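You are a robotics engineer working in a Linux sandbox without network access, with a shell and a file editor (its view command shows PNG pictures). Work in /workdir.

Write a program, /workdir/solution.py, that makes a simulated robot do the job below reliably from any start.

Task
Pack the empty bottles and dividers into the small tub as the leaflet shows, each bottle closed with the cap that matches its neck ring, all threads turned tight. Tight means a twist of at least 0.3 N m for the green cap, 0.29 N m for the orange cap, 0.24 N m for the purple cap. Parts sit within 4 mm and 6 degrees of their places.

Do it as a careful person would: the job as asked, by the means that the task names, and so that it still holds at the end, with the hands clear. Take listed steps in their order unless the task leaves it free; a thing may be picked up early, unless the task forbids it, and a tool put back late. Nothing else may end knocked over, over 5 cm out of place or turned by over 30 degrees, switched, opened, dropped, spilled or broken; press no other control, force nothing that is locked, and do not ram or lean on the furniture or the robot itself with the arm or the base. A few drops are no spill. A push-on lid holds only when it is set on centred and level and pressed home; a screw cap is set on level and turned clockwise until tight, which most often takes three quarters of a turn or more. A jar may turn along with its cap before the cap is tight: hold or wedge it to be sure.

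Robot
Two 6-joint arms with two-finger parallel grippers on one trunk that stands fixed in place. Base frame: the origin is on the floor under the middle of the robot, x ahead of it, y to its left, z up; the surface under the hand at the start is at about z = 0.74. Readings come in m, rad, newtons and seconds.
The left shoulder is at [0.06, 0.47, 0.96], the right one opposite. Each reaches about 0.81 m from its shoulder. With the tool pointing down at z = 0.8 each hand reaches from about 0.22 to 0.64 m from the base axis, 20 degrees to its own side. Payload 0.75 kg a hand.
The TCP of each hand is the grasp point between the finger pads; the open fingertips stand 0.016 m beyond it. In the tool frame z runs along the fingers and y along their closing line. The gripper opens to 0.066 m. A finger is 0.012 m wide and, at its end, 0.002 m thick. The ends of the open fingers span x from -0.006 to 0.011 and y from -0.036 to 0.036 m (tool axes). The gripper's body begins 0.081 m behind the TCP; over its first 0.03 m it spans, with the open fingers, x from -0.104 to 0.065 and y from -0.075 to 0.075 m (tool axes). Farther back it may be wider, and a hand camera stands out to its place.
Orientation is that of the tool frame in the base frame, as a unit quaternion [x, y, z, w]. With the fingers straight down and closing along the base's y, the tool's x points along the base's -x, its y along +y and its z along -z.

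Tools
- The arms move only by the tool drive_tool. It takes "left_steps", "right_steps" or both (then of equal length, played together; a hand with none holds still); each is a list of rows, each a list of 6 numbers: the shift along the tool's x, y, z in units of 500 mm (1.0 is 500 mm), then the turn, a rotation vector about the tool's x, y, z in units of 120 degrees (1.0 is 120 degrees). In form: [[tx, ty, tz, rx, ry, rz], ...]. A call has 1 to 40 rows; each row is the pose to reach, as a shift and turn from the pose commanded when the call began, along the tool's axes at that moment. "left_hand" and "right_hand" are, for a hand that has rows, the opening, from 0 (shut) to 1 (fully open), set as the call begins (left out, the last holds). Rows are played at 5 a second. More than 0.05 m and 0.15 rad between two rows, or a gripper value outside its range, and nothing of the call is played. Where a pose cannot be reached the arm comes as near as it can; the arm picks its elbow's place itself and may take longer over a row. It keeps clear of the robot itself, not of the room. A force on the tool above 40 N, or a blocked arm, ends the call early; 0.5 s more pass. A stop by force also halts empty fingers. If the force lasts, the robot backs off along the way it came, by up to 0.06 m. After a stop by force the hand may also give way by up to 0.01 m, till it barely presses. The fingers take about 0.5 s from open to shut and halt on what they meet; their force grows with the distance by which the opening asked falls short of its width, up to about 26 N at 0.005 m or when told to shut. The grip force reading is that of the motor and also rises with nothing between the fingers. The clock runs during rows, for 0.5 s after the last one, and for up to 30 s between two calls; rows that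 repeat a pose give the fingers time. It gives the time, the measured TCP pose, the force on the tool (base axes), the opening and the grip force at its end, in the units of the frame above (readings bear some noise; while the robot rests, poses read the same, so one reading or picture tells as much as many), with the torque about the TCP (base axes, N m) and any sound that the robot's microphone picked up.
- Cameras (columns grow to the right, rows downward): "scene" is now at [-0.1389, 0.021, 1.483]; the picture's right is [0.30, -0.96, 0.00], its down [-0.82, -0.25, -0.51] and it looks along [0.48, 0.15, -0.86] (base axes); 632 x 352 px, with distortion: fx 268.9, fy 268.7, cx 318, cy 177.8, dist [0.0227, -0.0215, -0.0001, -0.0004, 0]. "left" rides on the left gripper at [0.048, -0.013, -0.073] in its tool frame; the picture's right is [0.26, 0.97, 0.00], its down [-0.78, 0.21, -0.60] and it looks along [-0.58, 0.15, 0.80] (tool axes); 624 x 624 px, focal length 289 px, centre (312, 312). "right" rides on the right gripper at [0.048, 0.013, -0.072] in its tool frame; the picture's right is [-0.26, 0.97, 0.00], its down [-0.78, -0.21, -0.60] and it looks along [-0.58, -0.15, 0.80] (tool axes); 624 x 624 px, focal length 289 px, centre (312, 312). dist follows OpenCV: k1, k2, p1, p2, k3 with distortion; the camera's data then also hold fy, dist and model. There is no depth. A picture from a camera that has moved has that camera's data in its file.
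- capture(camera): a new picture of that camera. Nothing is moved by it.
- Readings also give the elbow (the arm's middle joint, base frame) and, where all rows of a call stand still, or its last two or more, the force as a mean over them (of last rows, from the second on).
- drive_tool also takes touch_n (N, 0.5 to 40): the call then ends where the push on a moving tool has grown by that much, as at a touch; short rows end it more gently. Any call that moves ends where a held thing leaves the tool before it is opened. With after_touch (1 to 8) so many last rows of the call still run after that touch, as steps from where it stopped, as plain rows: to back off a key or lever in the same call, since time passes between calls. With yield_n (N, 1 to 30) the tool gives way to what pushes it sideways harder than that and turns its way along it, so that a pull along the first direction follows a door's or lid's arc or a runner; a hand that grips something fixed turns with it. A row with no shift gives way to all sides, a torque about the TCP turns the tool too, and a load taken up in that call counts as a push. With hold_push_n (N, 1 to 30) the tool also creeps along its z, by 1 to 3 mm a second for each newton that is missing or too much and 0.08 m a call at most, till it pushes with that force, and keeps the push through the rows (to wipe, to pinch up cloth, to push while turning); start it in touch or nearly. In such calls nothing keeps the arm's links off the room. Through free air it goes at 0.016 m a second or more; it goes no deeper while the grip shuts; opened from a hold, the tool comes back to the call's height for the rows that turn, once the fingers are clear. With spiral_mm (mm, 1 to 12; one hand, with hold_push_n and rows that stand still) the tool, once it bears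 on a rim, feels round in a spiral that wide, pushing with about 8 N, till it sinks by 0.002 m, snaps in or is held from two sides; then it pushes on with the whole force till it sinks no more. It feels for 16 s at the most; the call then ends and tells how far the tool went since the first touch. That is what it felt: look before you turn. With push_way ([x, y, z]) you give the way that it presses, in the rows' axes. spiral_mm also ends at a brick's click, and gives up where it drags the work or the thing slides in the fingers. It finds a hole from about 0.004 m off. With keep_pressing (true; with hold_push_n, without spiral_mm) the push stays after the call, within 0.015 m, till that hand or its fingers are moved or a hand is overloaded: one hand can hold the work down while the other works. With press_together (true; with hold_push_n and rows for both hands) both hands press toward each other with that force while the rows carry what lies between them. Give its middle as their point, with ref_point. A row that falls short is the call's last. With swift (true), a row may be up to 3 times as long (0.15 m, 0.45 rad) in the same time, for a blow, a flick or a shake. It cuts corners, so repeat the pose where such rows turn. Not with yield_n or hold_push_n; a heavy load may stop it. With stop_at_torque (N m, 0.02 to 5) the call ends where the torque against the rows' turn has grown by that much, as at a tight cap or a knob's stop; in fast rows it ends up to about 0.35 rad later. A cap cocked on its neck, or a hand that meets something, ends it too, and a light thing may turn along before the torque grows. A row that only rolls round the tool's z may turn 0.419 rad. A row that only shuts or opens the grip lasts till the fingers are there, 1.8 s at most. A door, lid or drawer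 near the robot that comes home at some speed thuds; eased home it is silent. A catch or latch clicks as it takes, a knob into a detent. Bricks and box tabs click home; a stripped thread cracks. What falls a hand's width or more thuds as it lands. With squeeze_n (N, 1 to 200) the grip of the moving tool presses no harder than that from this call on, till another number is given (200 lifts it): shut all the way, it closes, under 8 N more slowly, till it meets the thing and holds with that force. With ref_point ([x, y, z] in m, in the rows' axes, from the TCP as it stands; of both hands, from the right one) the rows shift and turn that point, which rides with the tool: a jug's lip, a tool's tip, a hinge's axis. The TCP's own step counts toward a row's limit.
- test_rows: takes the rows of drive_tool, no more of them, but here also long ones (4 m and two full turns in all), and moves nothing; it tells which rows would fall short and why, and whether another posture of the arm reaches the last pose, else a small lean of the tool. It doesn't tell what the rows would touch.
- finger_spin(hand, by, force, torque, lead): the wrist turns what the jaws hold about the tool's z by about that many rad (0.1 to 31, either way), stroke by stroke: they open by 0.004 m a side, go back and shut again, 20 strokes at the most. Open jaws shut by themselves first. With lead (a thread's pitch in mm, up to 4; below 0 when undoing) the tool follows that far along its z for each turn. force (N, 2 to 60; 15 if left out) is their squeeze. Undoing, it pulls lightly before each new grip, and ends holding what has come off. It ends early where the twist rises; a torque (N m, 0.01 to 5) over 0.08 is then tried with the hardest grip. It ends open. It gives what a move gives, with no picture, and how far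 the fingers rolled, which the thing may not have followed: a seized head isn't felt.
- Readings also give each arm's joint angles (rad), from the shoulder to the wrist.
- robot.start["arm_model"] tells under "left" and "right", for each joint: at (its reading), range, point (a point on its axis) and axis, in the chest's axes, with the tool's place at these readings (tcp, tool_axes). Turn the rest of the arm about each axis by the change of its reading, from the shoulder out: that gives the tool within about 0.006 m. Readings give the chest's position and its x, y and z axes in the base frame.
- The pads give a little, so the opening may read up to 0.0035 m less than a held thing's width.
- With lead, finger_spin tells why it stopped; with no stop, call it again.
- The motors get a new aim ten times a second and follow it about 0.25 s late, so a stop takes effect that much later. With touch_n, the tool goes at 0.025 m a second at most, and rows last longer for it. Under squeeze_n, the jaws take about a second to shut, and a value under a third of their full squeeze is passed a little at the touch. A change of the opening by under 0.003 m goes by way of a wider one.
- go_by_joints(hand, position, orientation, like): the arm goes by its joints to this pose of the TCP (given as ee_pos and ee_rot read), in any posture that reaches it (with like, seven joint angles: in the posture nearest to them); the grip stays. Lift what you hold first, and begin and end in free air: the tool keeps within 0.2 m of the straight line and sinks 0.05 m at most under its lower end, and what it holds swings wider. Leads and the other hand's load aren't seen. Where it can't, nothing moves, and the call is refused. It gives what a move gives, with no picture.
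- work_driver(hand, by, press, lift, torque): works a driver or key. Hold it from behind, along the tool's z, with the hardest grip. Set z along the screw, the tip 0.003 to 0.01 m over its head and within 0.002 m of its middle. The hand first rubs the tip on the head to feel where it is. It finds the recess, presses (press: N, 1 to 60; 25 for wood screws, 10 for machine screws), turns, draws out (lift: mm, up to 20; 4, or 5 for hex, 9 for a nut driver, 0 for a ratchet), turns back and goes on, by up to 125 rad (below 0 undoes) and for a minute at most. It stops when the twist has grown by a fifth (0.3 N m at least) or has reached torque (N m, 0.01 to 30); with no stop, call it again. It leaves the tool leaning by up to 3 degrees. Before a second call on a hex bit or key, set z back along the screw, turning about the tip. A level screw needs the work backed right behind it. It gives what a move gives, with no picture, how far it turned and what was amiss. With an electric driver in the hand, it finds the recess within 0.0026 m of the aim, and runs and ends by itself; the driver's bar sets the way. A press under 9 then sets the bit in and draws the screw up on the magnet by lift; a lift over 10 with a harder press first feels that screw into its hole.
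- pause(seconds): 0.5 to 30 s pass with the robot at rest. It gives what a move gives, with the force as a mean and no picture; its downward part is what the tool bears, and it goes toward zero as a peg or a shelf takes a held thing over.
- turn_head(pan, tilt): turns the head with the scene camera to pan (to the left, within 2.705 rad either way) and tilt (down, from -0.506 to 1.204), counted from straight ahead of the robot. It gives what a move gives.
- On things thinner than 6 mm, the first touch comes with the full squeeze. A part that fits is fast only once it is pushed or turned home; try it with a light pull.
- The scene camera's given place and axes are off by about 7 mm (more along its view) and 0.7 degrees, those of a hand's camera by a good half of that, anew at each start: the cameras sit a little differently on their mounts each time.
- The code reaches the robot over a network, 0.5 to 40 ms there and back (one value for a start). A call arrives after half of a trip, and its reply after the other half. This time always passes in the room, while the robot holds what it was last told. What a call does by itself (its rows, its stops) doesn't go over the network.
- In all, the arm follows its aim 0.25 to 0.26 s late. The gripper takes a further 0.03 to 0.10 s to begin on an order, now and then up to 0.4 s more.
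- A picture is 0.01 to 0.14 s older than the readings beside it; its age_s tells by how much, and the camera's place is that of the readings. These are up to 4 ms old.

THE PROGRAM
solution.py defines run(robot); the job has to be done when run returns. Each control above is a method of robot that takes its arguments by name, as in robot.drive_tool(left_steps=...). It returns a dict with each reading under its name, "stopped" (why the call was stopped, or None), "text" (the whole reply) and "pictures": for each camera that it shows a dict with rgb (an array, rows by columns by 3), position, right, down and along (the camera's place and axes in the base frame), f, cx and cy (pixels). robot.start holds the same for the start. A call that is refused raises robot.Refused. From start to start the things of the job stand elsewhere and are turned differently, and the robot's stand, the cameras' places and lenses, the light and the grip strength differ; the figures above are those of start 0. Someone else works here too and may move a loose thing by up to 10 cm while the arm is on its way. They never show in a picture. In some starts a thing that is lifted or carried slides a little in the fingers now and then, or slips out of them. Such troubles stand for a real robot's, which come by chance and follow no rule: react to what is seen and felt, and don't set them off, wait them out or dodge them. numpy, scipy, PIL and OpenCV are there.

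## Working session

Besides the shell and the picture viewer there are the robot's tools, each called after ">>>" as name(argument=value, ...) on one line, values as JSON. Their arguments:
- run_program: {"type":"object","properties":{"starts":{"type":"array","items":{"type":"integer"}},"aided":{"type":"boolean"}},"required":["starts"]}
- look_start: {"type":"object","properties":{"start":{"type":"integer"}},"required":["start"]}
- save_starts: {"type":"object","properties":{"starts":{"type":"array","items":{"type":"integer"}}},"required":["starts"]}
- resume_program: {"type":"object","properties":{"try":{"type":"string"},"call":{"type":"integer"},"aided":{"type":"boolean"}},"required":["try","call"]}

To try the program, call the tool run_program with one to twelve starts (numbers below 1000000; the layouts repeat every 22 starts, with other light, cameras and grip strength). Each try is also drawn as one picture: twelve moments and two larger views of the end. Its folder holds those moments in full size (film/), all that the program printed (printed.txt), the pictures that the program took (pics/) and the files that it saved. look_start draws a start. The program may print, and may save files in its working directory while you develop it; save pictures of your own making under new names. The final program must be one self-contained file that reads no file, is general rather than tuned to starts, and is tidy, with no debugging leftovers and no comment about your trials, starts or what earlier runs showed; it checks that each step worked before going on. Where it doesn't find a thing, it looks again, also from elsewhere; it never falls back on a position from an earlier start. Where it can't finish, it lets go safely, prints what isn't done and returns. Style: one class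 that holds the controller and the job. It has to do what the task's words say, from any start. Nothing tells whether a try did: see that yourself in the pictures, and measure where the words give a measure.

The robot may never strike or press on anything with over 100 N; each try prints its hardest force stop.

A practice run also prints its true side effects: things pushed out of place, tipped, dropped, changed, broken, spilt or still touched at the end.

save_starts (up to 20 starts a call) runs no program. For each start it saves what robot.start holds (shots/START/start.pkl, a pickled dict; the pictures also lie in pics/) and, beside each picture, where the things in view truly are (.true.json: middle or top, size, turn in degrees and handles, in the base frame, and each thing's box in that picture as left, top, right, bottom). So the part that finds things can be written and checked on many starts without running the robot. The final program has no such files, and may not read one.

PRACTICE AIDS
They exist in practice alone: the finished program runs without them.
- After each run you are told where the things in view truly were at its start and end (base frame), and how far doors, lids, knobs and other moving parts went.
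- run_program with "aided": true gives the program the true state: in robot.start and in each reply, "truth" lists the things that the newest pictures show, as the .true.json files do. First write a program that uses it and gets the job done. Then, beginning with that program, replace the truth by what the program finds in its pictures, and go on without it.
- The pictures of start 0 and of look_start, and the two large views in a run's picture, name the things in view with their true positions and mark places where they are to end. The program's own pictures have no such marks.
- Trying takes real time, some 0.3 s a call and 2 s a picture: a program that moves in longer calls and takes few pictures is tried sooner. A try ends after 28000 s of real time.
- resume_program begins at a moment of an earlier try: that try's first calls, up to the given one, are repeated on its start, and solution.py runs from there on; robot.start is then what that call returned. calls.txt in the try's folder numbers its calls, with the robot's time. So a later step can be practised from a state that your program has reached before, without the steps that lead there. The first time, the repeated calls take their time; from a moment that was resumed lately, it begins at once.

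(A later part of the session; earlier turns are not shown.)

```bash
cd /workdir && cat src/p_handling.py src/q_tub.py
```

```text
    # ---- Picking up and setting down ----

    def plan_carry(self, hands, thing, grasps, targets, target_cost, landing, others=()):
        """The best way to take the thing and set it on one of the targets, or None.

        The landing lists the shifts from the target that the thing passes on its way down.
        """
        solids, plans = self.solids(thing) + list(others), []
        for hand, (variants, cost) in itertools.product(hands, zip(grasps.poses, grasps.cost)):
            poses = thing.pose @ variants
            paths = np.stack([poses @ shift(z=-0.06), poses @ shift(z=-0.025), poses, shift(z=grasps.rise) @ poses], 1)
            pick = self.choose(hand, paths, cost, grasps.opening, solids, margin=0.0, comfort=0.012)
            if pick is None or plans and pick.cost > min(plan.cost for plan in plans):
                continue
            plan = SimpleNamespace(hand=hand, thing=thing, grasps=grasps, grasp=variants[0], pick=pick,
                                   spin=variants[pick.index] @ invert(variants[0]), targets=targets, target_cost=target_cost,
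                                   seats=invert(self.tub.pose) @ targets, landing=shift(*np.vstack([landing, np.zeros(3)]).T))
            if self.plan_put(plan, plan.grasp, pick.joints[-1]):
                plan.cost = pick.cost + plan.put.cost
                plans.append(plan)
        return min(plans, key=lambda plan: plan.cost, default=None)

    def plan_put(self, plan, grasp, like=None):
        """Chooses among the plan's targets for a thing that is held like this."""
        plan.put = self.choose(plan.hand, plan.landing @ (plan.targets @ grasp)[:, None], plan.target_cost,
                               plan.grasps.opening, self.solids(plan.thing), margin=0.0, comfort=0.012, like=like)
        plan.target = plan.put and plan.targets[plan.put.index]
        return plan.put is not None

    def take(self, plan):
        """Grips the thing as planned and lifts it; False where it has moved or the fingers miss it."""
        hand, thing, grasps = plan.hand, plan.thing, plan.grasps
        giver = OTHER[hand] if self.arm[OTHER[hand]].held is thing else None
        if not giver:
            self.park(OTHER[hand])
        self.travel(hand, plan.pick.joints[0], grasps.opening)
        if not self.look_at(thing, hand):
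            return False
        goal = thing.pose @ plan.spin @ plan.grasp
        self.glide(hand, goal @ shift(z=-0.028))
        if not self.in_place(hand):
            return False
        self.glide(hand, goal, step=0.012)
        self.settle(hand, 0.0015, tries=2)
        got = self.grip(hand, 0)
        self.note('take', hand, thing.kind, thing.sort, 'width', got, 'miss', self.miss(hand) * 1000)  #dev
        if not grasps.width[0] < got < grasps.width[1]:
            self.let_go(hand, grasps.opening)
            return False
        error = untwist(invert(self.pose(hand)) @ thing.pose @ plan.spin @ plan.grasp)
        if giver:
            self.let_go(giver, grasps.opening)
        self.set_held(hand, thing, twist(error * [1, 0, 1, 0, 1, 0]) @ invert(plan.grasp))  # the pads square it up
        self.arm[hand].held_width = got
        self.glide(hand, shift(z=grasps.rise) @ self.pose(hand), step=0.015)
        if giver:
            self.park(giver)
        return self.holds(hand)

    def in_place(self, hand):
        """Settles the hand before it goes for a grip; one that stays off its aim draws back to begin anew."""
        if self.settle(hand, 0.0015) < 0.0045:
            return True
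        self.note('not in place', self.miss(hand) * 1000)  #dev
        self.glide(hand, self.pose(hand) @ shift(z=-0.03))
        self.arm[hand].in_step = False
        return False

    def set_held(self, hand, thing, hold):
        """Notes the pose of the held thing in the tool's frame."""
        arm = self.arm[hand]
        arm.held, arm.hold, arm.load, thing.place = thing, hold, placed_balls(thing, hold), 'hand'

    def holds(self, hand):
        """Whether the fingers still have their thing between them."""
        arm = self.arm[hand]
        if arm.held:
            arm.held.pose = self.pose(hand) @ arm.hold
            if self.width(hand) < 0.6 * arm.held_width - 0.0002:
                self.note('lost', arm.held.kind, self.width(hand), arm.held_width)  #dev
                arm.held.place, arm.held, arm.load = 'lost', None, None
        return arm.held is not None

    def let_go(self, hand, opening, place='table'):
        """Opens the fingers and draws them back."""
        arm = self.arm[hand]
        if arm.held:
            arm.held.pose, arm.held.place = self.pose(hand) @ arm.hold, place
        arm.held = arm.load = None
        self.grip(hand, opening)
        self.glide(hand, shift(z=0.02) @ self.pose(hand) @ shift(z=-0.045))

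    def bring_over(self, plan):
        """Carries the held thing to where its landing begins."""
        self.travel(plan.hand, plan.put.joints[0])
        return self.holds(plan.hand)

    def lower(self, hand, goal, heights, focus=(0, 0, 0), limit=0.0045):
        """Comes down on the goal by way of these heights over it; False where something holds it up."""
        for height in heights:
            self.glide(hand, shift(z=height) @ goal, step=0.008)
            miss = self.miss(hand, shift(z=height) @ goal, focus)
            self.note('lower', height, miss * 1000)  #dev
            if miss[2] < -limit:
                return False
        return True

    # ---- Making room ----

    def owner(self, thing):
        """The hand on the thing's side of the rack."""
        return 'left' if thing.pose[1, 3] > self.rack.pose[1, 3] else 'right'

    def free_spots(self, thing, hand, keep_out, taker):
        """Free places within the hand's reach from which the taker can go on with the thing, and their cost."""
        bottle, side = thing.kind == 'bottle', SIDE[hand]
        x, y, yaw = grid(np.arange(self.edge + 0.03, self.back - 0.03, 0.02), side * np.arange(-0.2, 0.54, 0.015),
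                         np.pi + rad([-40, -20, 0, 20, 40]) if bottle else rad([0, 90, 180, 270]))
        poses, balls = resting(thing.kind, (x, y, yaw)), balls_of(thing)
        points = carry(poses, balls[:, :3])
        room = (gap(points, self.solids(thing)[1:] + keep_out) - balls[:, 3]).min(1)
        free = (room > 0.018) & (points[..., 0].min(1) > self.edge + 0.022) & (abs(points[..., 1]).max(1) < 0.52)
        poses, room, yaw = poses[free], room[free], yaw[free]
        cost = 60 * np.maximum(0.035 - room, 0) + 3 * abs(yaw - np.pi) * bottle
        if taker == hand:
            cost += 25 * abs(side * poses[:, 1, 3] - (0.5 if hand == self.capper else 0.3))
            cost += 10 * abs(poses[:, 0, 3] - self.edge - 0.06) * (not bottle)
        grasps = neck_grasps() if bottle else cap_grasps([0])
        paths = above(poses @ grasps.poses[0, 0] @ turn(2, 0 if bottle else 0.4 * side), 0, 0.1)
        joints, strain = self.strain(taker, paths)
        cost, joints = cost + strain.min(0), joints[strain.argmin(0), np.arange(len(paths))]
        best = np.argsort(cost)[:500]
        if bottle:
            room = self.clearance(taker, joints[best, 0], grasps.opening, self.solids(thing)[1:])
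            cost[best] += 800 * np.maximum(0.01 - room, 0)
        return poses[best], cost[best]

    def set_down(self, plan):
        """Lays the held thing on the plan's spot on the table, and looks whether it lies there."""
        hand, thing = plan.hand, plan.thing
        if not self.bring_over(plan) or not self.check_hold(hand, [self.snap(hand)]):
            return False
        self.lower(hand, plan.target @ invert(self.arm[hand].hold), (0.012, 0.0005))
        self.let_go(hand, plan.grasps.opening)
        thing.pose = plan.target
        return self.look_at(thing, hand)

    def lay_back(self, plan):
        """Lays a bottle or cap that the hand could not fit on the table, to take it anew."""
        if self.holds(plan.hand):
            plan.targets, plan.target_cost = self.free_spots(plan.thing, plan.hand, self.station_room(), plan.hand)
            plan.landing = shift(z=np.array([0.07, 0]))
            if not self.plan_put(plan, invert(self.arm[plan.hand].hold)):
                raise RuntimeError('there is no room to lay the %s %s down' % (plan.thing.sort, plan.thing.kind))
            self.park(OTHER[plan.hand])
            self.set_down(plan)

    def put_aside(self, thing, keep_out=(), taker=None):
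        """Lays a bottle or cap on a free spot, a bottle with its neck toward the robot."""
        for _ in range(5):
            if thing.place == 'lost':
                self.find_again(thing)
            grasps, plan = body_grasps() if thing.kind == 'bottle' else cap_grasps([0, 20, 35, 50]), None
            for hand in sorted(self.free_hands(), key=lambda hand: hand != self.owner(thing)):
                plan = plan or self.plan_carry([hand], thing, grasps, *self.free_spots(thing, hand, list(keep_out), taker or hand),
                                               [0.07 * Z])
            if plan is None:
                break
            self.note('aside', thing.kind, thing.sort, place_of(thing.pose), place_of(plan.target), plan.cost)  #dev
            if self.take(plan) and self.set_down(plan):
                return
        raise RuntimeError('the %s %s could not be moved' % (thing.sort, thing.kind))

    # ---- Setting things into the tub ----

    def watch(self, plan):
        """Sends the other hand to where its camera sees the held thing come down, and how it pivots between the pads."""
        hand, point, across = OTHER[plan.hand], plan.target[:3, 3] + 0.04 * Z, plan.put.path[-1, :3, 1]
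        toward = heading(across * ((point - SHOULDER[hand]) @ across))
        others = [solid for joints in plan.put.joints for solid in self.arm_solids(plan.hand, joints)]
        view = self.choose_view(hand, point, 0.26, rad(50), toward, others)
        if view is not None:
            self.travel(hand, view, FULL_OPENING)

    def come_over_tub(self, plan):
        """Brings the held thing over one of its seats and the other hand to watch; returns both hands' pictures."""
        for _ in range(4):
            plan.targets = self.tub.pose @ plan.seats
            if not self.holds(plan.hand):
                return None
            if not self.plan_put(plan, invert(self.arm[plan.hand].hold)):
                self.bring_tub()
                continue
            if not self.bring_over(plan):
                return None
            self.watch(plan)
            pictures = [self.snap(hand) for hand in SIDE]
            if self.spot(self.tub, pictures):
                return pictures
            before = self.tub.pose
            self.find_again(self.tub)
            self.park(OTHER[plan.hand])
            if distance(before, self.tub.pose) < 0.005 and self.bring_over(plan):
                self.watch(plan)
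                return [self.snap(hand) for hand in SIDE]
        raise RuntimeError('the tub is out of reach')

    def insert(self, plan, heights, tolerance):
        """Lowers the held thing into its place by way of these heights, steering by both cameras till it goes in."""
        hand, thing, arm = plan.hand, plan.thing, self.arm[plan.hand]
        foot = [-BOTTLE_HALF, 0, 0, 1] if thing.kind == 'bottle' else [0, 0, -DIVIDER_HEIGHT / 2, 1]
        pictures, aligned = self.come_over_tub(plan), False
        for _ in range(6 if thing.kind == 'bottle' else 12):
            if not pictures or not self.check_hold(hand, pictures, self.tub):
                return False
            thing.seat = plan.seats[plan.put.index]
            goal, focus = self.tub.pose @ thing.seat @ invert(arm.hold), (arm.hold @ foot)[:3]
            step = norm(self.miss(hand, shift(z=heights[0]) @ goal, focus)[:3])
            self.glide(hand, shift(z=heights[0]) @ goal)
            self.settle(hand, tolerance, focus, 6)
            self.tell(thing, 'hover', step, self.miss(hand, None, focus) * 1000)  #dev
            if aligned and step < 5 * tolerance:
                if self.lower(hand, goal, heights[1:2], focus):
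                    self.settle(hand, tolerance, focus, 3)
                    if self.lower(hand, goal, heights[2:], focus):
                        self.let_go(hand, plan.grasps.opening, 'tub')
                        return self.sits(thing)
                self.glide(hand, shift(z=heights[0] + 0.012 - self.pose(hand)[2, 3] + goal[2, 3]) @ self.pose(hand))
                aligned = False
            else:
                aligned = True
            pictures = [self.snap(hand) for hand in SIDE]
            self.spot(self.tub, pictures)
        if thing.kind == 'divider':
            raise RuntimeError('a %s divider does not go into the tub' % thing.sort)
        self.lay_back(plan)
        return False

    def sits(self, thing):
        """Looks whether a thing that was let go sits in its place; if not, it counts as lying where it is seen."""
        pictures = [self.snap(hand) for hand in SIDE]
        self.spot(self.tub, pictures)
        seated = thing.pose
        for attempt in range(2):
            thing.pose = seated
            shown, = self.fit([thing], pictures, lambda thing: 0.0007 * np.repeat([1, 0], 3) + freedom(thing, PLAY[thing.kind], 0))
            self.tell(thing, 'sits', shown, (thing.pose - seated)[:3, 3] * 1000)  #dev
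            if shown > SURE[thing.kind] and abs(thing.pose[2, 3] - seated[2, 3]) < 0.003:
                thing.pose = seated
                return True
            if not attempt:
                pictures = self.look_around(seated[:3, 3])
                self.spot(self.tub, pictures)
                seated = thing.pose
        thing.place, best = 'lost', (SURE[thing.kind], seated)
        for rise, pivot in itertools.product((0.015, 0.03, 0.045, 0.06, 0.075), (0, 0.12, -0.12, 0.24, -0.24)):
            thing.pose = shift(z=rise) @ seated @ turn(1, pivot)
            shown = thing.kind == 'divider' and self.fit([thing], pictures, lambda thing: 1.5 * HELD['divider'])[0]
            if shown > best[0]:
                thing.place, best = 'rim', (shown, thing.pose)
        thing.pose = best[1]
        return False

    def pack(self, thing, pick_up, heights, tolerance):
        """Gets a thing into the tub; pick_up takes it and returns the plan, or None if that failed."""
        for _ in range(6):
            if thing.place == 'lost':
                self.find_again(thing)
            self.bring_tub()
            plan = pick_up()
            if plan and self.insert(plan, heights, tolerance):
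                return
        raise RuntimeError('the %s %s could not be packed' % (thing.sort, thing.kind))
    # ---- Bringing the tub into reach ----

    def station_cost(self, places, capper):
        """How badly the tub serves at these places, with its +y side toward the holding arm.

        The capping arm has to come straight down on that row, the other one to reach it from the side.
        """
        poses, holder = flat(*places.T), OTHER[capper]
        row = carry(poses, np.array([[x, CELL[1], 0] for x in (-CELL[0], CELL[0])]))[..., :2]
        near, far = (norm(row - SHOULDER[hand][:2], axis=-1).max(1) for hand in (capper, holder))
        askew = wrap(heading(SHOULDER[holder][:2] - row.mean(1)) - places[:, 2] - np.pi / 2)
        rack = gap(poses[:, :3, 3] + (TABLE + 0.012) * Z, solids_of(self.rack))
        cost = ((np.maximum(near - 0.51, 0) / 0.01) ** 2 + (np.maximum(far - 0.69, 0) / 0.015) ** 2 + (askew / 0.12) ** 2
                + (np.maximum(0.15 - rack, 0) / 0.008) ** 2 + (np.maximum(self.edge + 0.13 - places[:, 0], 0) / 0.015) ** 2)
        cost += (np.maximum(near - 0.526, 0) / 0.002) ** 2
        for divider in self.all('divider', place='rack'):
            cost += (np.maximum(0.03 - tub_room(places, placed_balls(divider, divider.pose)), 0) / 0.003) ** 2
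        return cost

    def choose_sides(self):
        """The arm that has the more room beside the rack screws the caps on; the tub's station is on its side."""
        options = []
        for hand, side in SIDE.items():
            places = np.stack(grid(np.arange(0.3, 0.55, 0.005), side * np.arange(0.05, 0.35, 0.005),
                                   np.pi / 2 + side * rad(np.arange(40, 90, 3))), -1)
            cost = self.station_cost(places, hand) + 30 * side * self.rack.pose[1, 3]
            options.append((cost.min(), hand, places[cost.argmin()]))
        _, self.capper, self.station = min(options)
        self.holder = OTHER[self.capper]

    def station_room(self):
        """Where nothing may lie, so that the tub can be turned round."""
        return [block(shift(*self.station[:2], TABLE), [0, 0, 0.2], 0.125)]

    def tub_way(self, goal):
        """Places (x, y, yaw) along which the tub can slide to the goal, around the rack and loose things."""
        start, step, turns = place_of(self.tub.pose), 0.015, 18
        axes = [start[0] + step * np.arange(-28, 20), start[1] + step * np.arange(-38, 39), start[2] + np.arange(turns) * np.pi / turns]
        axes[0] = axes[0][(axes[0] > min(self.edge + 0.07, start[0] - step)) & (axes[0] < max(0.7, start[0] + step))]
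        axes[1] = axes[1][abs(axes[1]) < max(0.34, abs(start[1]) + step)]
        places = np.stack(np.meshgrid(*axes, indexing='ij'), -1)
        fixed = [placed_balls(thing, thing.pose) for thing in [self.rack] + self.all('divider', place='rack')]
        fixed.append([[self.back + 1, start[1], 0, 1]])
        loose = [placed_balls(thing, thing.pose) for thing in self.all('bottle', place='table') + self.all('cap', place='table')]
        toll = 1 + (np.maximum(0.03 - tub_room(places, np.vstack(fixed)), 0) / 0.005) ** 2
        if loose:
            toll += 4 * np.clip(1 - tub_room(places, np.vstack(loose)) / 0.02, 0, 1)
        toll += 20 * np.maximum(places[..., 0] - 0.55, 0)
        index = np.arange(toll.size).reshape(toll.shape)
        tails, heads, lengths = [], [], []
        for move in list(itertools.product((-1, 0, 1), repeat=3))[:13]:
            inner = tuple(slice(max(d, 0), n + min(d, 0)) for d, n in zip(move[:2], toll.shape))
            tails.append(index[inner].ravel())
            heads.append(np.roll(index, move, (0, 1, 2))[inner].ravel())
            lengths.append(norm(move) * (toll.flat[tails[-1]] + toll.flat[heads[-1]]))
        graph = sparse.csr_matrix((np.concatenate(lengths), (np.concatenate(tails), np.concatenate(heads))), (toll.size,) * 2)
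        first, last = (index.flat[(norm(places[..., :2] - end[:2], axis=-1) + abs(wrap(places[..., 2] - end[2], np.pi))).argmin()]
                       for end in (start, goal))
        previous, nodes = csgraph.dijkstra(graph, False, last, return_predecessors=True)[1], [first]
        while nodes[-1] != last:
            nodes.append(previous[nodes[-1]])
        way = np.vstack([start, places.reshape(-1, 3)[nodes[1:-1]], goal])
        way[:, 2] = np.unwrap(way[:, 2], period=np.pi)
        for _ in range(3):
            way[1:-1] = (way[:-2] + 2 * way[1:-1] + way[2:]) / 4
        return way

    def drag_tub(self, way):
        """Pinches the wall where that takes the tub farthest along the way, and slides it there."""
        grasps, cargo, drag = wall_grasps(), self.cargo(self.tub), None
        poses = flat(*way.T, TABLE) @ grasps.poses[:, None]
        paths = np.concatenate([poses[:, :1] @ shift(z=-0.06), poses], 1)
        solids, balls = self.solids(self.tub, *cargo), hand_balls(grasps.opening)
        inside = gap(carry(poses[:, 0], balls[:, :3]), [solid for thing in cargo for solid in solids_of(thing)]) - balls[:, 3]
        cost = np.where(inside.min(1) > 0.002, grasps.cost, np.inf)
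        for count in range(len(way), 1, -1):
            options = [self.choose(hand, paths[:, :count + 1], cost, grasps.opening, solids) for hand in self.free_hands()]
            drag = min(filter(None, options), key=lambda option: option.cost, default=None)
            if drag:
                break
        if drag is None:
            raise RuntimeError('the tub is out of reach')
        hand = drag.hand
        self.note('drag', hand, count, len(way), way[0], way[count - 1], drag.cost)  #dev
        self.park(OTHER[hand])
        self.travel(hand, drag.joints[0], grasps.opening)
        if not self.look_at(self.tub, hand):
            return
        goal = self.tub.pose @ grasps.poses[drag.index]
        self.glide(hand, goal @ shift(z=-0.028))
        if not self.in_place(hand):
            return
        self.glide(hand, goal, step=0.012)
        if grasps.width[0] < self.grip(hand, 0) < grasps.width[1]:
            self.note('pinch', self.width(hand), self.miss(hand) * 1000)  #dev
            hold = invert(self.pose(hand)) @ self.tub.pose
            self.follow(hand, np.vstack([np.linspace(a, b, 3)[1:] for a, b in zip(drag.joints[1:], drag.joints[2:])]))
            self.settle(hand, 0.003, tries=2)
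            self.move(self.tub, flat(*place_of(self.pose(hand) @ hold), TABLE))
        self.let_go(hand, grasps.opening)
        self.look_at(self.tub, hand)

    def steer_tub(self, goal):
        """Slides and turns the full tub toward the goal: the fingers, dipped in among the necks, push the bottles."""
        hand, step = self.capper, goal - place_of(self.tub.pose)
        step[2] = np.clip(step[2], -1.7, 1.7)
        play = np.r_[0.006 * step[:2] / max(norm(step[:2]), 0.01), PADDLE_PLAY * np.clip(step[2] / 0.05, -1, 1)]
        grasps = shift(z=PADDLE_HEIGHT) @ tool(rad([90, -90]))
        moves = np.vstack([np.linspace(0, step + play, 12), step])

        def path(grasp):
            poses = flat(*(place_of(self.tub.pose) + moves).T, TABLE) @ grasp
            return np.concatenate([above(poses[:1], 0.1)[0], poses])

        paddle = self.choose(hand, np.array([path(grasp) for grasp in grasps]), 0, PADDLE_WIDTH, [])
        if paddle is None:
            raise RuntimeError('the tub is out of reach')
        self.park(OTHER[hand])
        self.travel(hand, paddle.joints[0], PADDLE_WIDTH)
        if not self.look_at(self.tub, hand):
            return
        poses = path(grasps[paddle.index])
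        if self.lower(hand, poses[1], (0.05, 0)):
            self.glide(hand, poses[-2], step=0.008, angle=0.07)
            self.tell(self.tub, 'steered', step, self.miss(hand) * 1000)  #dev
            self.glide(hand, poses[-1], step=0.008)
            self.move(self.tub, poses[-1] @ invert(grasps[paddle.index]))
        self.glide(hand, shift(z=0.1) @ self.pose(hand), step=0.012)
        self.look_at(self.tub, hand)

    def clear_way(self, way):
        """Lays aside what lies in the tub's way or at its station; tells whether anything did."""
        keep_out = [block(flat(*place, TABLE), [*TUB_HALF, 0.2]) for place in way] + self.station_room()
        moved = False
        for thing in sorted(self.all('bottle', place='table') + self.all('cap', place='table'),
                            key=lambda thing: (thing.kind != 'bottle', -abs(thing.pose[1, 3]))):
            balls = placed_balls(thing, thing.pose)
            if (gap(balls[:, :3], keep_out[2:]) - balls[:, 3]).min() < 0.008:
                self.put_aside(thing, keep_out)
                moved = True
        return moved

    def bring_tub(self, half_turns=0):
        """Slides the tub to where both arms can work on it; a full one can also be turned round."""
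        least = self.station_cost(self.station[None], self.capper)[0]
        yaw = place_of(self.tub.pose)[2]
        left = wrap(self.station[2] - yaw, np.pi) + half_turns * np.pi
        for attempt in range(12):
            place = place_of(self.tub.pose)
            left, yaw = left - wrap(place[2] - yaw), place[2]
            cost = self.station_cost(np.array([place, place + [0, 0, np.pi]]), self.capper).min()
            self.note('station', place, self.station, cost - least, left) if attempt else 0  #dev
            if cost < least + (3 if attempt else 6) and (abs(left) < 1 or not half_turns):
                return
            if len(self.all('bottle', place='tub')) == 6:
                self.steer_tub(np.r_[self.station[:2], yaw + left])
            else:
                way = self.tub_way(self.station)
                if not self.clear_way(way):
                    self.drag_tub(way)
        raise RuntimeError('the tub could not be brought into reach')
```

```bash
cd /workdir && cat src/n_seeing.py src/r_dividers.py src/s_bottles.py src/z_dev.py
```

```text
    # ---- Looking ----

    def snap(self, hand):
        """A picture from the hand's camera, with what stands in its way."""
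        shot, arm = self.robot.capture(camera=hand)['pictures'][hand], self.arm[hand]
        picture = SimpleNamespace(
            hand=hand, rgb=shot['rgb'], focal=shot['f'], centre=np.array([shot['cx'], shot['cy']]) - 0.5, gain=arm.gain,
            given=camera_pose(shot), joints=self.read_joints(hand), other_arm=self.arm_solids(OTHER[hand]))
        picture.pose = self.camera(picture)
        picture.free = free_of_fingers(picture, arm.lens @ arm.seat, self.width(hand))
        self.keep(picture)  #dev
        return picture

    def camera(self, picture):
        arm = self.arm[picture.hand]
        return self.correction(picture.hand, picture.joints) @ picture.given @ arm.seat @ arm.mount

    def adjust(self, sights, spreads, calibrate=False, rounds=(3, 2, 1, 1)):
        """Moves things and cameras till the sights fit; spreads lists how far each thing (and in which way) may be off.

        A sight tells, for points of a thing, the planes through the camera in which they were seen.
        """
        things, pictures = ([*{id(item): item for item in (getattr(sight, key) for sight in sights)}.values()]
                            for key in ('thing', 'picture'))
        row = {id(item): 6 * k for k, item in enumerate(things + pictures)}
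        arms = {hand: 6 * len(row) + 12 * k for k, hand in enumerate(SIDE)}
        scale = np.concatenate([spreads(thing) for thing in things] + [CAMERA_SPREAD] * len(pictures)
                               + [ARM_SPREAD * calibrate] * 2)
        values, starts = np.zeros(len(scale)), [thing.pose for thing in things]
        for hand, k in arms.items():
            values[k:k + 12] = np.r_[self.arm[hand].offset, untwist(self.arm[hand].mount)]
        for picture in pictures:
            picture.pose = self.camera(picture)
        for slack in rounds:
            matrix, pull = np.zeros((len(scale),) * 2), np.zeros(len(scale))
            effects = {id(picture): calibrate and self.arm_effect(picture) for picture in pictures}
            for sight in sights:
                to_camera = invert(sight.picture.pose) @ sight.thing.pose
                points, normals = carry(to_camera, sight.points), sight.planes @ to_camera[:3, :3]
                error = (points * sight.planes).sum(1)
                camera = -np.c_[sight.planes, np.cross(points, sight.planes)]
                slopes = np.c_[normals, np.cross(sight.points, normals), camera,
                               camera @ effects[id(sight.picture)] if calibrate else np.zeros((len(error), 12))]
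                blur = 0.0004 + 0.002 * norm(points, axis=1)
                weights = sight.weights / (blur ** 2 + (error / slack) ** 2)
                index = np.r_[row[id(sight.thing)] + np.arange(6), row[id(sight.picture)] + np.arange(6),
                              arms[sight.picture.hand] + np.arange(12)]
                matrix[np.ix_(index, index)] += slopes.T @ (weights[:, None] * slopes)
                pull[index] -= slopes.T @ (weights * error)
            values += scale * np.linalg.solve(scale[:, None] * matrix * scale + np.eye(len(scale)),
                                              scale * pull - values / np.where(scale > 0, scale, 1))
            for hand, k in arms.items():
                self.arm[hand].offset, self.arm[hand].mount = values[k:k + 6].copy(), twist(values[k + 6:k + 12])
            for thing, start in sorted(zip(things, starts), key=lambda pair: pair[0] is not self.tub):
                self.move(thing, start @ twist(values[row[id(thing)]:][:6]))
            for picture in pictures:
                picture.pose = self.camera(picture) @ twist(values[row[id(picture)]:][:6])

    def arm_effect(self, picture):
        """How the camera moves, in its own frame, with the arm's joint offsets and with its mount."""
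        joints = picture.joints + self.arm[picture.hand].offset
        moves = forward(picture.hand, joints + 1e-5 * np.eye(6)) @ invert(forward(picture.hand, joints))
        return np.c_[untwist(invert(picture.pose) @ moves @ picture.pose).T / 1e-5, np.eye(6)]

    def seat_camera(self, hand, pictures):
        """Finds how the camera sits on the hand from the open fingers, the one thing that all its pictures share."""
        arm, pictures = self.arm[hand], [picture for picture in pictures if picture.hand == hand]
        blend = SimpleNamespace(**vars(pictures[0]))
        blend.rgb = np.median([picture.rgb for picture in pictures], 0).astype(np.uint8)
        blend.free, blend.other_arm = np.ones_like(blend.free), []
        fingers = make('fingers', hand, 'hand', blend.pose @ invert(arm.lens))
        self.fit([fingers], [blend], lambda _: np.repeat([0.004, 0], 3))
        arm.seat = invert(fingers.pose @ arm.lens) @ blend.pose
        for picture in pictures:
            picture.pose = self.camera(picture)
            picture.free = free_of_fingers(picture, arm.lens @ arm.seat, FULL_OPENING)

    def calibrate(self, pictures):
        """Finds the joints' offsets and the cameras' mounts from the caps, which most pictures show."""
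        found = [(picture, *blob) for picture in pictures for blob in cap_blobs(picture)]
        for radius in (0.07, 0.025):
            blobs, sights = [(picture, colour, ray, cap_place(picture, ray)) for picture, colour, ray in found], []
            for colour in COLUMNS * 2:
                places = np.array([blob[3] for blob in blobs if blob[1] == colour]).reshape(-1, 3)
                if len(places) < 3:
                    continue
                near = places[(norm(places[:, None] - places, axis=-1) < radius).sum(1).argmax()]
                cap = make('cap', colour, 'table', shift(*near))
                seen = [blob[1] == colour and norm(blob[3] - near) < radius for blob in blobs]
                sights += [SimpleNamespace(picture=picture, thing=cap, points=np.zeros((2, 3)), weights=np.ones(2),
                                           planes=unit(np.cross(ray, [X, Y])))
                           for picture, _, ray, _ in itertools.compress(blobs, seen)]
                blobs = [blob for blob, used in zip(blobs, seen) if not used]
            self.adjust(sights, lambda cap: [0.05, 0.05, 0, 0, 0, 0], True, (30, 20, 10, 5, 3, 3))
            for picture in pictures:
                picture.pose = self.camera(picture)

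    def balance(self, pictures):
        """Sets each camera's colour gains so that the table is grey."""
        points = np.stack(np.meshgrid(np.arange(0.32, 0.66, 0.01), np.arange(-0.5, 0.5, 0.01), TABLE), -1)[:, :, 0]
        for hand in SIDE:
            colours = np.vstack([colours_at(picture, points)[sample(picture.free, project(picture, points)) > 0]
                                 for picture in pictures if picture.hand == hand]) + 1
            self.arm[hand].gain /= np.median(colours / colours.mean(1, keepdims=True), 0)

    def blockers(self, thing):
        """What hides the thing; of a bottle, only its body does."""
        others = [other for other in self.things if other is not thing and other.place != 'lost']
        return [solid for other in others for solid in solids_of(other)[:1 if other.kind == 'bottle' else None]]

    def sights(self, things, pictures, reach):
        """What the pictures show of the things; what sits in one of them counts as a part of it."""
        traces = []
        for thing in things:
            for part in [thing] + [part for part in self.cargo(thing) if id(part) not in map(id, things)]:
                solids = self.blockers(part)
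                traces += [trace_edges(part, thing, picture, solids) for picture in pictures
                           if norm(part.pose[:3, 3] - picture.pose[:3, 3]) < 0.55]
        return [sight_of(trace, reach) for trace in traces if trace]

    def fit(self, things, pictures, spreads):
        """Lays the things' outlines on the pictures; returns for each how well they show it, from 0 to 1."""
        for picture in pictures:
            picture.pose = self.camera(picture)
        for thing in things:
            traces = self.sights([thing], pictures, 0.002)
            if traces:
                self.move(thing, thing.pose @ best_shift(traces, spreads(thing), self.random))
        for reach in (0.002, 0.0012):
            sights = self.sights(things, pictures, reach)
            self.adjust(sights, spreads)
        self.last_sights = sights  #dev
        return [quality([sight for sight in sights if sight.thing is thing]) for thing in things]

    def locate(self, thing, view, pictures):
        """Finds a thing that lies somewhere in the view from above; tells whether it did."""
        yaws = {'cap': [0], 'tub': np.arange(0, 180, 3), 'bottle': np.arange(0, 360, 6)}[thing.kind]
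        free = gap(view.points * [1, 1, 0] + (TABLE + 0.008) * Z, self.solids(thing, *self.cargo(thing))[2:]) > 0.006
        before, best, starts = thing.pose, (0.8 * SURE[thing.kind], thing.pose), []
        for place, _ in search(thing.kind, thing.sort, view, rad(yaws), free):
            pose = resting(thing.kind, place)
            if thing.kind == 'bottle':
                starts += [pose, pose @ flat(sum(LABELS[thing.sort][1:]), 0, np.pi)]
            else:
                starts.append(pose @ turn(2, np.pi * (before is not None and pose[:3, 0] @ before[:3, 0] < 0)))
        for pose in starts:
            self.move(thing, pose)
            near = sorted(pictures, key=lambda picture: norm(picture.pose[:2, 3] - pose[:2, 3]))[:8]
            shown, = self.fit([thing], near, lambda thing: freedom(thing, 0.007, 0.06))
            self.note('candidate', thing.kind, thing.sort, place_of(pose), 0.0, shown)  #dev
            if shown > best[0]:
                best = shown, thing.pose
            if shown > SURE[thing.kind]:
                break
        self.move(thing, best[1])
        return thing.pose is not before

    def spot(self, thing, pictures):
        """Finds a thing about where it was; tells whether it did."""
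        before = thing.pose
        for angle in (0, 0.2, -0.2, 0.4, -0.4) if self.cargo(thing) else (0,):
            self.move(thing, before @ turn(2, angle))
            shown, = self.fit([thing], pictures, lambda thing: freedom(thing, 0.004, 0.04))
            self.tell(thing, 'spot', shown, untwist(invert(before) @ thing.pose) * 1000)  #dev
            if shown > SURE[thing.kind]:
                return True
        self.move(thing, before)
        return False

    def look_around(self, point):
        """Pictures of a point from several sides, by the nearer free hand."""
        hand, pictures = min(self.free_hands(), key=lambda hand: norm(point - SHOULDER[hand])), []
        self.park(OTHER[hand])
        for toward in heading(point - SHOULDER[hand]) + np.array([-1.2, 0, 1.2]):
            view = self.choose_view(hand, point, 0.3, rad(30), toward)
            if view is not None:
                self.travel(hand, view, FULL_OPENING)
                pictures.append(self.snap(hand))
        return pictures

    def find_again(self, thing):
        """Looks for a thing from other places: round where it last was, then over the whole table."""
        self.note('find again', thing.kind, thing.sort, thing.place)  #dev
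        loose, pictures = self.tub if thing.place == 'tub' else thing, []
        if thing.pose is not None:
            if thing.place == 'lost':
                thing.pose = resting(thing.kind, place_of(thing.pose))
            pictures = self.look_around(thing.pose[:3, 3])
        found = bool(pictures) and self.spot(loose, pictures)
        if not found and loose.kind != 'divider':
            height = TABLE + VIEW_HEIGHT[loose.kind]
            found = bool(pictures) and self.locate(loose, top_view(pictures, height, loose.pose[:2, 3], (0.24, 0.24)), pictures)
            if not found:
                pictures = self.survey_pictures()
                found = self.locate(loose, top_view(pictures, height), pictures)
        if not found or loose is not thing and not self.spot(thing, pictures):
            raise RuntimeError('the %s %s is nowhere to be seen' % (thing.sort, thing.kind))
        if thing.place == 'lost':
            thing.place = 'table'

    def look_at(self, thing, hand):
        """Checks where a thing is, which someone may have moved; tells whether it is still about where it was."""
        before, joints, opening = thing.pose, self.arm[hand].aim, self.width(hand)
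        seen = self.spot(thing, [self.snap(hand)]) or thing.place == 'hand'
        if not seen:
            self.find_again(thing)
        stayed = distance(before, thing.pose) < 0.015
        if stayed and not seen:
            self.park(OTHER[hand])
            self.travel(hand, joints, opening)
        return stayed

    def check_hold(self, hand, pictures, *bases):
        """Measures how the thing sits in the fingers, and where the base is that it goes on; False if it is gone."""
        arm = self.arm[hand]
        if not self.holds(hand):
            return False
        thing = arm.held
        best = 0.8 * SURE[thing.kind], thing.pose
        for pivot, slide in SLIPS[:2 if thing.kind == 'cap' else None]:
            thing.pose = self.pose(hand) @ shift(z=slide) @ turn(1, pivot) @ arm.hold
            shown = self.fit([thing, *bases], pictures, lambda other: HELD[thing.kind] if other is thing else freedom(other, 0.002, 0.01))
            self.tell(thing, 'held', pivot, slide, shown, untwist(invert(self.pose(hand)) @ thing.pose @ invert(arm.hold)) * 1000)  #dev
            if shown[0] > best[0]:
                best = shown[0], thing.pose
            if shown[0] > SURE[thing.kind] + 0.1:
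                break
        self.set_held(hand, thing, invert(self.pose(hand)) @ best[1])
        return self.holds(hand)

    def survey_pictures(self):
        pictures = []
        for hand in sorted(SIDE, key=lambda hand: -abs(self.pose(hand)[1, 3])):
            self.park(hand)
        for hand in self.free_hands():
            for view in SURVEY * [1, SIDE[hand], 1, SIDE[hand], 1, SIDE[hand]]:
                self.travel(hand, inverse(hand, shift(*view[:3]) @ tool(*rad(view[3:])))[0][0], FULL_OPENING)
                pictures.append(self.snap(hand))
            self.park(hand)
        return pictures

    def survey(self, pictures):
        """Finds everything on the table, and calibrates the arms on it."""
        for hand in SIDE:
            self.seat_camera(hand, pictures)
        self.balance(pictures)
        self.calibrate(pictures)
        low, middle, high = (top_view(pictures, TABLE + height) for height in VIEW_HEIGHT.values())
        x, y = low.points[..., 0], low.points[..., 1]
        steps = np.median(abs(np.diff(low.light, axis=0))[:, abs(y[0]) < 0.4], 1)
        self.edge = x[np.argmax(steps * (abs(x[1:, 0] - 0.27) < 0.075)), 0]
        foot = search('leaflet', '', low, rad(np.arange(-20, 21, 2)), (abs(x - self.edge - 0.48) < 0.1) & (abs(y) < 0.25))
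        racks = search('rack', '', high, rad(np.arange(0, 360, 4)), x < self.edge + 0.4)
        if not foot or not racks:
            raise RuntimeError('the leaflet or the rack is not to be seen')
        self.leaflet, self.back = make('leaflet', '', 'table', resting('leaflet', foot[0][0])), foot[0][0][0]
        self.rack = make('rack', '', 'table', resting('rack', racks[0][0]))
        dividers = [make('divider', sort, 'rack', self.rack.pose @ shift(0, k * RACK_PITCH, RACK_FLOOR + DIVIDER_HEIGHT / 2))
                    for k, sort in ((1, 'long'), (0, 'short'), (-1, 'short'))]
        self.tub = make('tub', 'small', 'lost')
        self.things = [self.leaflet, self.rack, self.tub] + dividers + [
            make(kind, colour, 'lost') for kind in ('bottle', 'cap') for colour in COLUMNS * 2]
        self.fit(dividers, pictures, lambda divider: np.array([0.006, 0.004, 0, 0, 0, 0.03]))
        for thing in self.things:
            if thing.place == 'lost' and self.locate(thing, {'cap': low, 'bottle': middle, 'tub': high}[thing.kind], pictures):
                thing.place = 'table'
        found = [thing for thing in self.things[2:] if thing.place != 'lost']
        for reach in (0.004, 0.002, 0.0012):
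            sights = self.sights(found, pictures, reach)
            self.adjust(sights, lambda thing: freedom(thing, 0.01, 0.05), calibrate=True)
        self.rack.pose = flat(*np.mean([divider.pose[:2, 3] for divider in dividers], 0), heading(dividers[0].pose[:3, 0]), TABLE)
        self.last_sights = sights  #dev

    def choose_view(self, hand, point, distance, slant, toward=None, others=None):
        """Joint angles from which the hand's camera sees the point, or None.

        It should look down at this slant from the vertical and, if given, toward this heading.
        """
        lens = self.arm[hand].lens
        yaw, pitch, roll, far = grid(rad(np.arange(0, 360, 15)), rad(np.arange(0, 101, 10)), [0, np.pi], [1, 1.2, 1.45])
        poses = tool(yaw, pitch, roll)
        ray = poses[:, :3, :3] @ lens[:3, :3] @ [0, -0.25, 0.968]
        poses[:, :3, 3] = point - distance * far[:, None] * ray - poses[:, :3, :3] @ lens[:3, 3]
        cost = ((np.arccos(-ray[:, 2]) - slant) / 0.2) ** 2 + 6 * (far - 1)
        if toward is not None:
            cost += (np.sin(slant) * wrap(heading(ray) - toward) / 0.25) ** 2
        others = self.arm_solids(OTHER[hand]) if others is None else others
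        sight = point - distance * far[:, None, None] * np.linspace(0.15, 1, 12)[:, None] * ray[:, None]
        cost += (np.maximum(0.04 - gap(sight, others).min(1), 0) / 0.015) ** 2
        view = self.choose(hand, poses[:, None], cost, FULL_OPENING, self.solids() + others, margin=0.025, comfort=0.05)
        return view and view.joints[0]
    # ---- Dividers ----

    def pick_up_divider(self, divider, slot):
        """Slot 0 takes the long divider, -1 and 1 the short ones; their middle is left free, where they cross it."""
        targets = self.tub.pose @ flat(slot * RIB, 0, abs(slot) * np.pi / 2 + np.array([0, np.pi]), FLOOR + DIVIDER_HEIGHT / 2)
        places, landing, plan = [-0.024, 0.024] if slot else [0], [0.13 * Z, 0.06 * Z], None
        if divider.place != 'hand':
            plan = self.plan_carry(SIDE, divider, divider_grasps(places, 0.115), targets, 0, landing)
        if plan is None or divider.place == 'rack' and plan.cost > 8:
            if divider.place != 'hand' and not self.hold_out(divider):
                return None
            plan = self.plan_carry([self.capper], divider, divider_grasps(places, 0.01), targets, 0, landing,
                                   self.arm_solids(self.holder))
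        if plan is None:
            raise RuntimeError('the %s divider cannot be handed over' % divider.sort)
        self.note('divider', plan.hand, plan.pick.cost, plan.put.cost, plan.pick.room)  #dev
        return plan if self.take(plan) else None

    def hold_out(self, divider):
        """The holding arm takes a divider that is too far for the other one by its end, and holds it out."""
        side = SIDE[self.holder]
        end = side * np.sign(divider.pose[1, 0])
        targets = flat(np.arange(0.3, 0.42, 0.02), -0.02 * side, end * side * np.pi / 2, TABLE + 0.18)
        grasps = divider_grasps([end * (DIVIDER_LENGTH[divider.sort] / 2 - 0.03)], 0.115)
        grasps.cost = 30 * (grasps.poses[:, 0, 0, 2] + 0.6 * end) ** 2
        plan = self.plan_carry([self.holder], divider, grasps, targets, 0, [0.001 * Z])
        if plan is None:
            raise RuntimeError('the %s divider is out of reach' % divider.sort)
        return self.take(plan) and self.bring_over(plan) and self.check_hold(self.holder, [self.snap(self.holder)])

    def pack_dividers(self):
        for divider, slot in zip(self.all('divider'), (0, 1, -1)):
            self.pack(divider, lambda: self.pick_up_divider(divider, slot), (0.104, 0.076, 0.055, 0.03, 0.001), 0.0008)
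    # ---- Bottles ----

    def row_of(self, hand):
        """The row of cells on the hand's side, as the sign of its y in the tub."""
        toward_holder = (SHOULDER[self.holder] - self.tub.pose[:3, 3]) @ self.tub.pose[:3, 1] > 0
        return 1 if toward_holder == (hand == self.holder) else -1

    def in_cell(self, colour, row):
        """The bottle in this cell, or None."""
        return next((bottle for bottle in self.all('bottle', sort=colour, place='tub') if bottle.seat[1, 3] * row > 0), None)

    def pick_up_bottle(self, bottle):
        """Takes it by the neck, for the nearer free cell of its colour; it may have to be laid round first."""
        for _ in range(2):
            for hand in (self.owner(bottle), OTHER[self.owner(bottle)]):
                row = self.row_of(hand) * (-1 if self.in_cell(bottle.sort, self.row_of(hand)) else 1)
                targets = self.tub.pose @ cell(bottle.sort, row) @ turn(2, rad(np.arange(0, 360, 10))) @ UPRIGHT
                landing = [0.075 * row * self.tub.pose[:3, 1] + 0.125 * Z, 0.11 * Z, 0.05 * Z]
                plan = self.plan_carry([hand], bottle, neck_grasps(), targets, 0, landing)
                if plan:
                    return plan if self.take(plan) else None
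            self.put_aside(bottle, self.station_room())
        return None

    def pack_bottles(self):
        for colour in COLUMNS:
            for bottle in sorted(self.all('bottle', sort=colour), key=lambda bottle: self.owner(bottle) != self.holder):
                self.pack(bottle, lambda: self.pick_up_bottle(bottle), (0.11, 0.08, 0.05, 0.025, 0.001), 0.0015)
import pickle, time, os, traceback
np.set_printoptions(precision=4,suppress=True,linewidth=220)
COL={'lime':'green','peach':'orange','cherry':'purple'}
def from_truth(t):
    w=t['name'].split(); c=t['centre']; yaw=rad(t['yaw']); kind=w[-1]
    if kind=='tub': return kind,'small',flat(c[0],c[1],yaw,c[2]-0.045)
    if kind=='bottle': return kind,COL[w[1]],flat(c[0],c[1],yaw-np.pi/2,c[2]+(0.001 if t['tilt']>80 else 0))@turn(1,rad(t['tilt']-90))
    return kind,w[0],flat(c[0],c[1],yaw,c[2]+(0.0005 if kind=='cap' else 0))
def short(x):
    if isinstance(x,(float,np.floating)): return f'{x:.4g}'
    if isinstance(x,(list,tuple,np.ndarray)): return '['+' '.join(f'{v:.1f}' if isinstance(x,np.ndarray) and abs(x).max()>3.2 else short(v) for v in x)+']'
    return str(x)
class Dev(Packer):
    calls=0; kept=0; true=None; record=True
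    def __init__(self,robot):
        if not robot.start.get('pictures') or 'left' not in robot.start['pictures']:
            robot.start['pictures']=pickle.load(open('/workdir/shots/0/start.pkl','rb'))['pictures']
        super().__init__(robot)
    def note(self,*a):
        with open('out.txt','a') as f: print(f"[{self.calls} t={self.state.get('clock')}]",*map(short,a),file=f)
    def keep(self,picture):
        self.kept+=1; picture.id=self.kept
        if self.record: cv2.imwrite(f'k{self.kept:03d}.jpg',picture.rgb[...,::-1],[1,95]); cv2.imwrite(f'k{self.kept:03d}.png',picture.free*255)
    def fit(self,things,pictures,spreads):
        before=[t.pose for t in self.things]; index=[i for t in things for i,u in enumerate(self.things) if u is t]
        r=super().fit(things,pictures,spreads)
        if self.record and self.capper:
            P=[{k:v for k,v in vars(p).items() if k not in('rgb','free')} for p in pictures]
            with open('fits.pkl','ab') as f: pickle.dump(dict(call=self.calls,things=self.things,before=before,index=index,pictures=P,spreads=[spreads(t) for t in things],arm=self.arm,shown=r,truth=self.true,tool={h:self.pose(h) for h in SIDE}),f)
        return r
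    def trace(self,hand,tag=''):
        s=self.state; extra=[l for l in s['text'].split('\n') if not l.startswith(('left_','right_','chest','head','clock')) and 'joints allow' not in l and not l.startswith(('stops so far','stopped in'))]
        if s['stopped'] or extra: self.note('!!',hand,s['stopped'],*extra,[f.name for f in traceback.extract_stack()[-6:-1]])
        with open('trace.txt','a') as f: print(self.calls,s['clock'],hand[0],tag,self.pose(hand)[:3,3],(self.miss(hand)*1000).round(1),'q',self.joints(hand).round(2),'F',s[hand+'_force'],'T',s[hand+'_ft_torque'],'w',self.width(hand),file=f)
    def truths(self,thing,p):
        T=[t for t in self.true or [] if from_truth(t)[:2]==(thing.kind,thing.sort)]
        return min(T,key=lambda t:norm(from_truth(t)[2][:3,3]-p[:3,3]),default=None)
    def tell(self,thing,tag='',*a):
        h=next((h for h in SIDE if self.arm[h].held is thing),None); p=self.pose(h)@self.arm[h].hold if h and tag!='held' else thing.pose
        t=self.truths(thing,p); more=[]
        if t:
            T=from_truth(t)[2]; more=['| err',(p-T)[:3,3]*1000,'tilt',t['tilt']]; tt=self.truths(self.tub,self.tub.pose)
            if thing is self.tub: more+=['yaw',np.degrees(wrap(place_of(p)[2]-place_of(T)[2],np.pi))]
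            elif tt and norm((p-self.tub.pose)[:2,3])<0.13:
                U=from_truth(tt)[2]; U=U@turn(2,np.pi*(U[:3,0]@self.tub.pose[:3,0]<0))
                more+=['in tub',(invert(self.tub.pose)@p)[:3,3]*1000,'true',(invert(U)@T)[:3,3]*1000]
        self.note(tag,thing.kind,thing.sort,f'k{self.kept}',*a,*more)
    def yaws(self):
        c=self.pose(self.capper)[:3,3]; T=[min([t for t in self.true or [] if t['name'].endswith(k)],key=lambda t:norm(np.array(t['centre'][:2])-c[:2]),default=None) for k in('cap','bottle')]
        return 'cap/bottle yaw %s %s wrist %.0f'%(*[t and t['yaw'] for t in T],np.degrees(self.wrist()))
    def truth_world(self,truth):
        self.things=[make(k,s,'rack' if k=='divider' else 'table',p) for k,s,p in map(from_truth,truth)]
        self.tub=self.all('tub')[0]; D=self.all('divider')
        self.rack=make('rack','wooden','table',flat(*np.mean([d.pose[:2,3] for d in D],0),heading(D[0].pose[:3,0]),TABLE)); self.things.append(self.rack)
    def checkpoint(self,name):
        d={k:v for k,v in self.__dict__.items() if k not in('robot','state','last_sights')}
        pickle.dump(d,open(f'cp_{name}.pkl','wb')); self.note('checkpoint',name,'call',self.calls,'cpu',time.process_time(),'wall',time.strftime('%H:%M:%S'))
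    def restore(self,path):
        self.__dict__.update(pickle.load(open(path,'rb')))
class Counting:
    def __init__(s,robot,owner): s.r=robot; s.o=owner; s.Refused=robot.Refused; s.start=robot.start
    def __getattr__(s,k):
        f=getattr(s.r,k)
        def g(**a):
            r=f(**a); s.o.calls+=1; s.o.true=r.get('truth') or s.o.true; return r
        return g
def dev_run(robot,cls,main):
    b=cls(robot); b.robot=Counting(robot,b)
    try: main(b)
    except Exception: b.note(traceback.format_exc())
    b.note('cpu',time.process_time())
def which_start():
    return int(os.getcwd().rstrip('/').split('start')[-1].split('_')[0])
```

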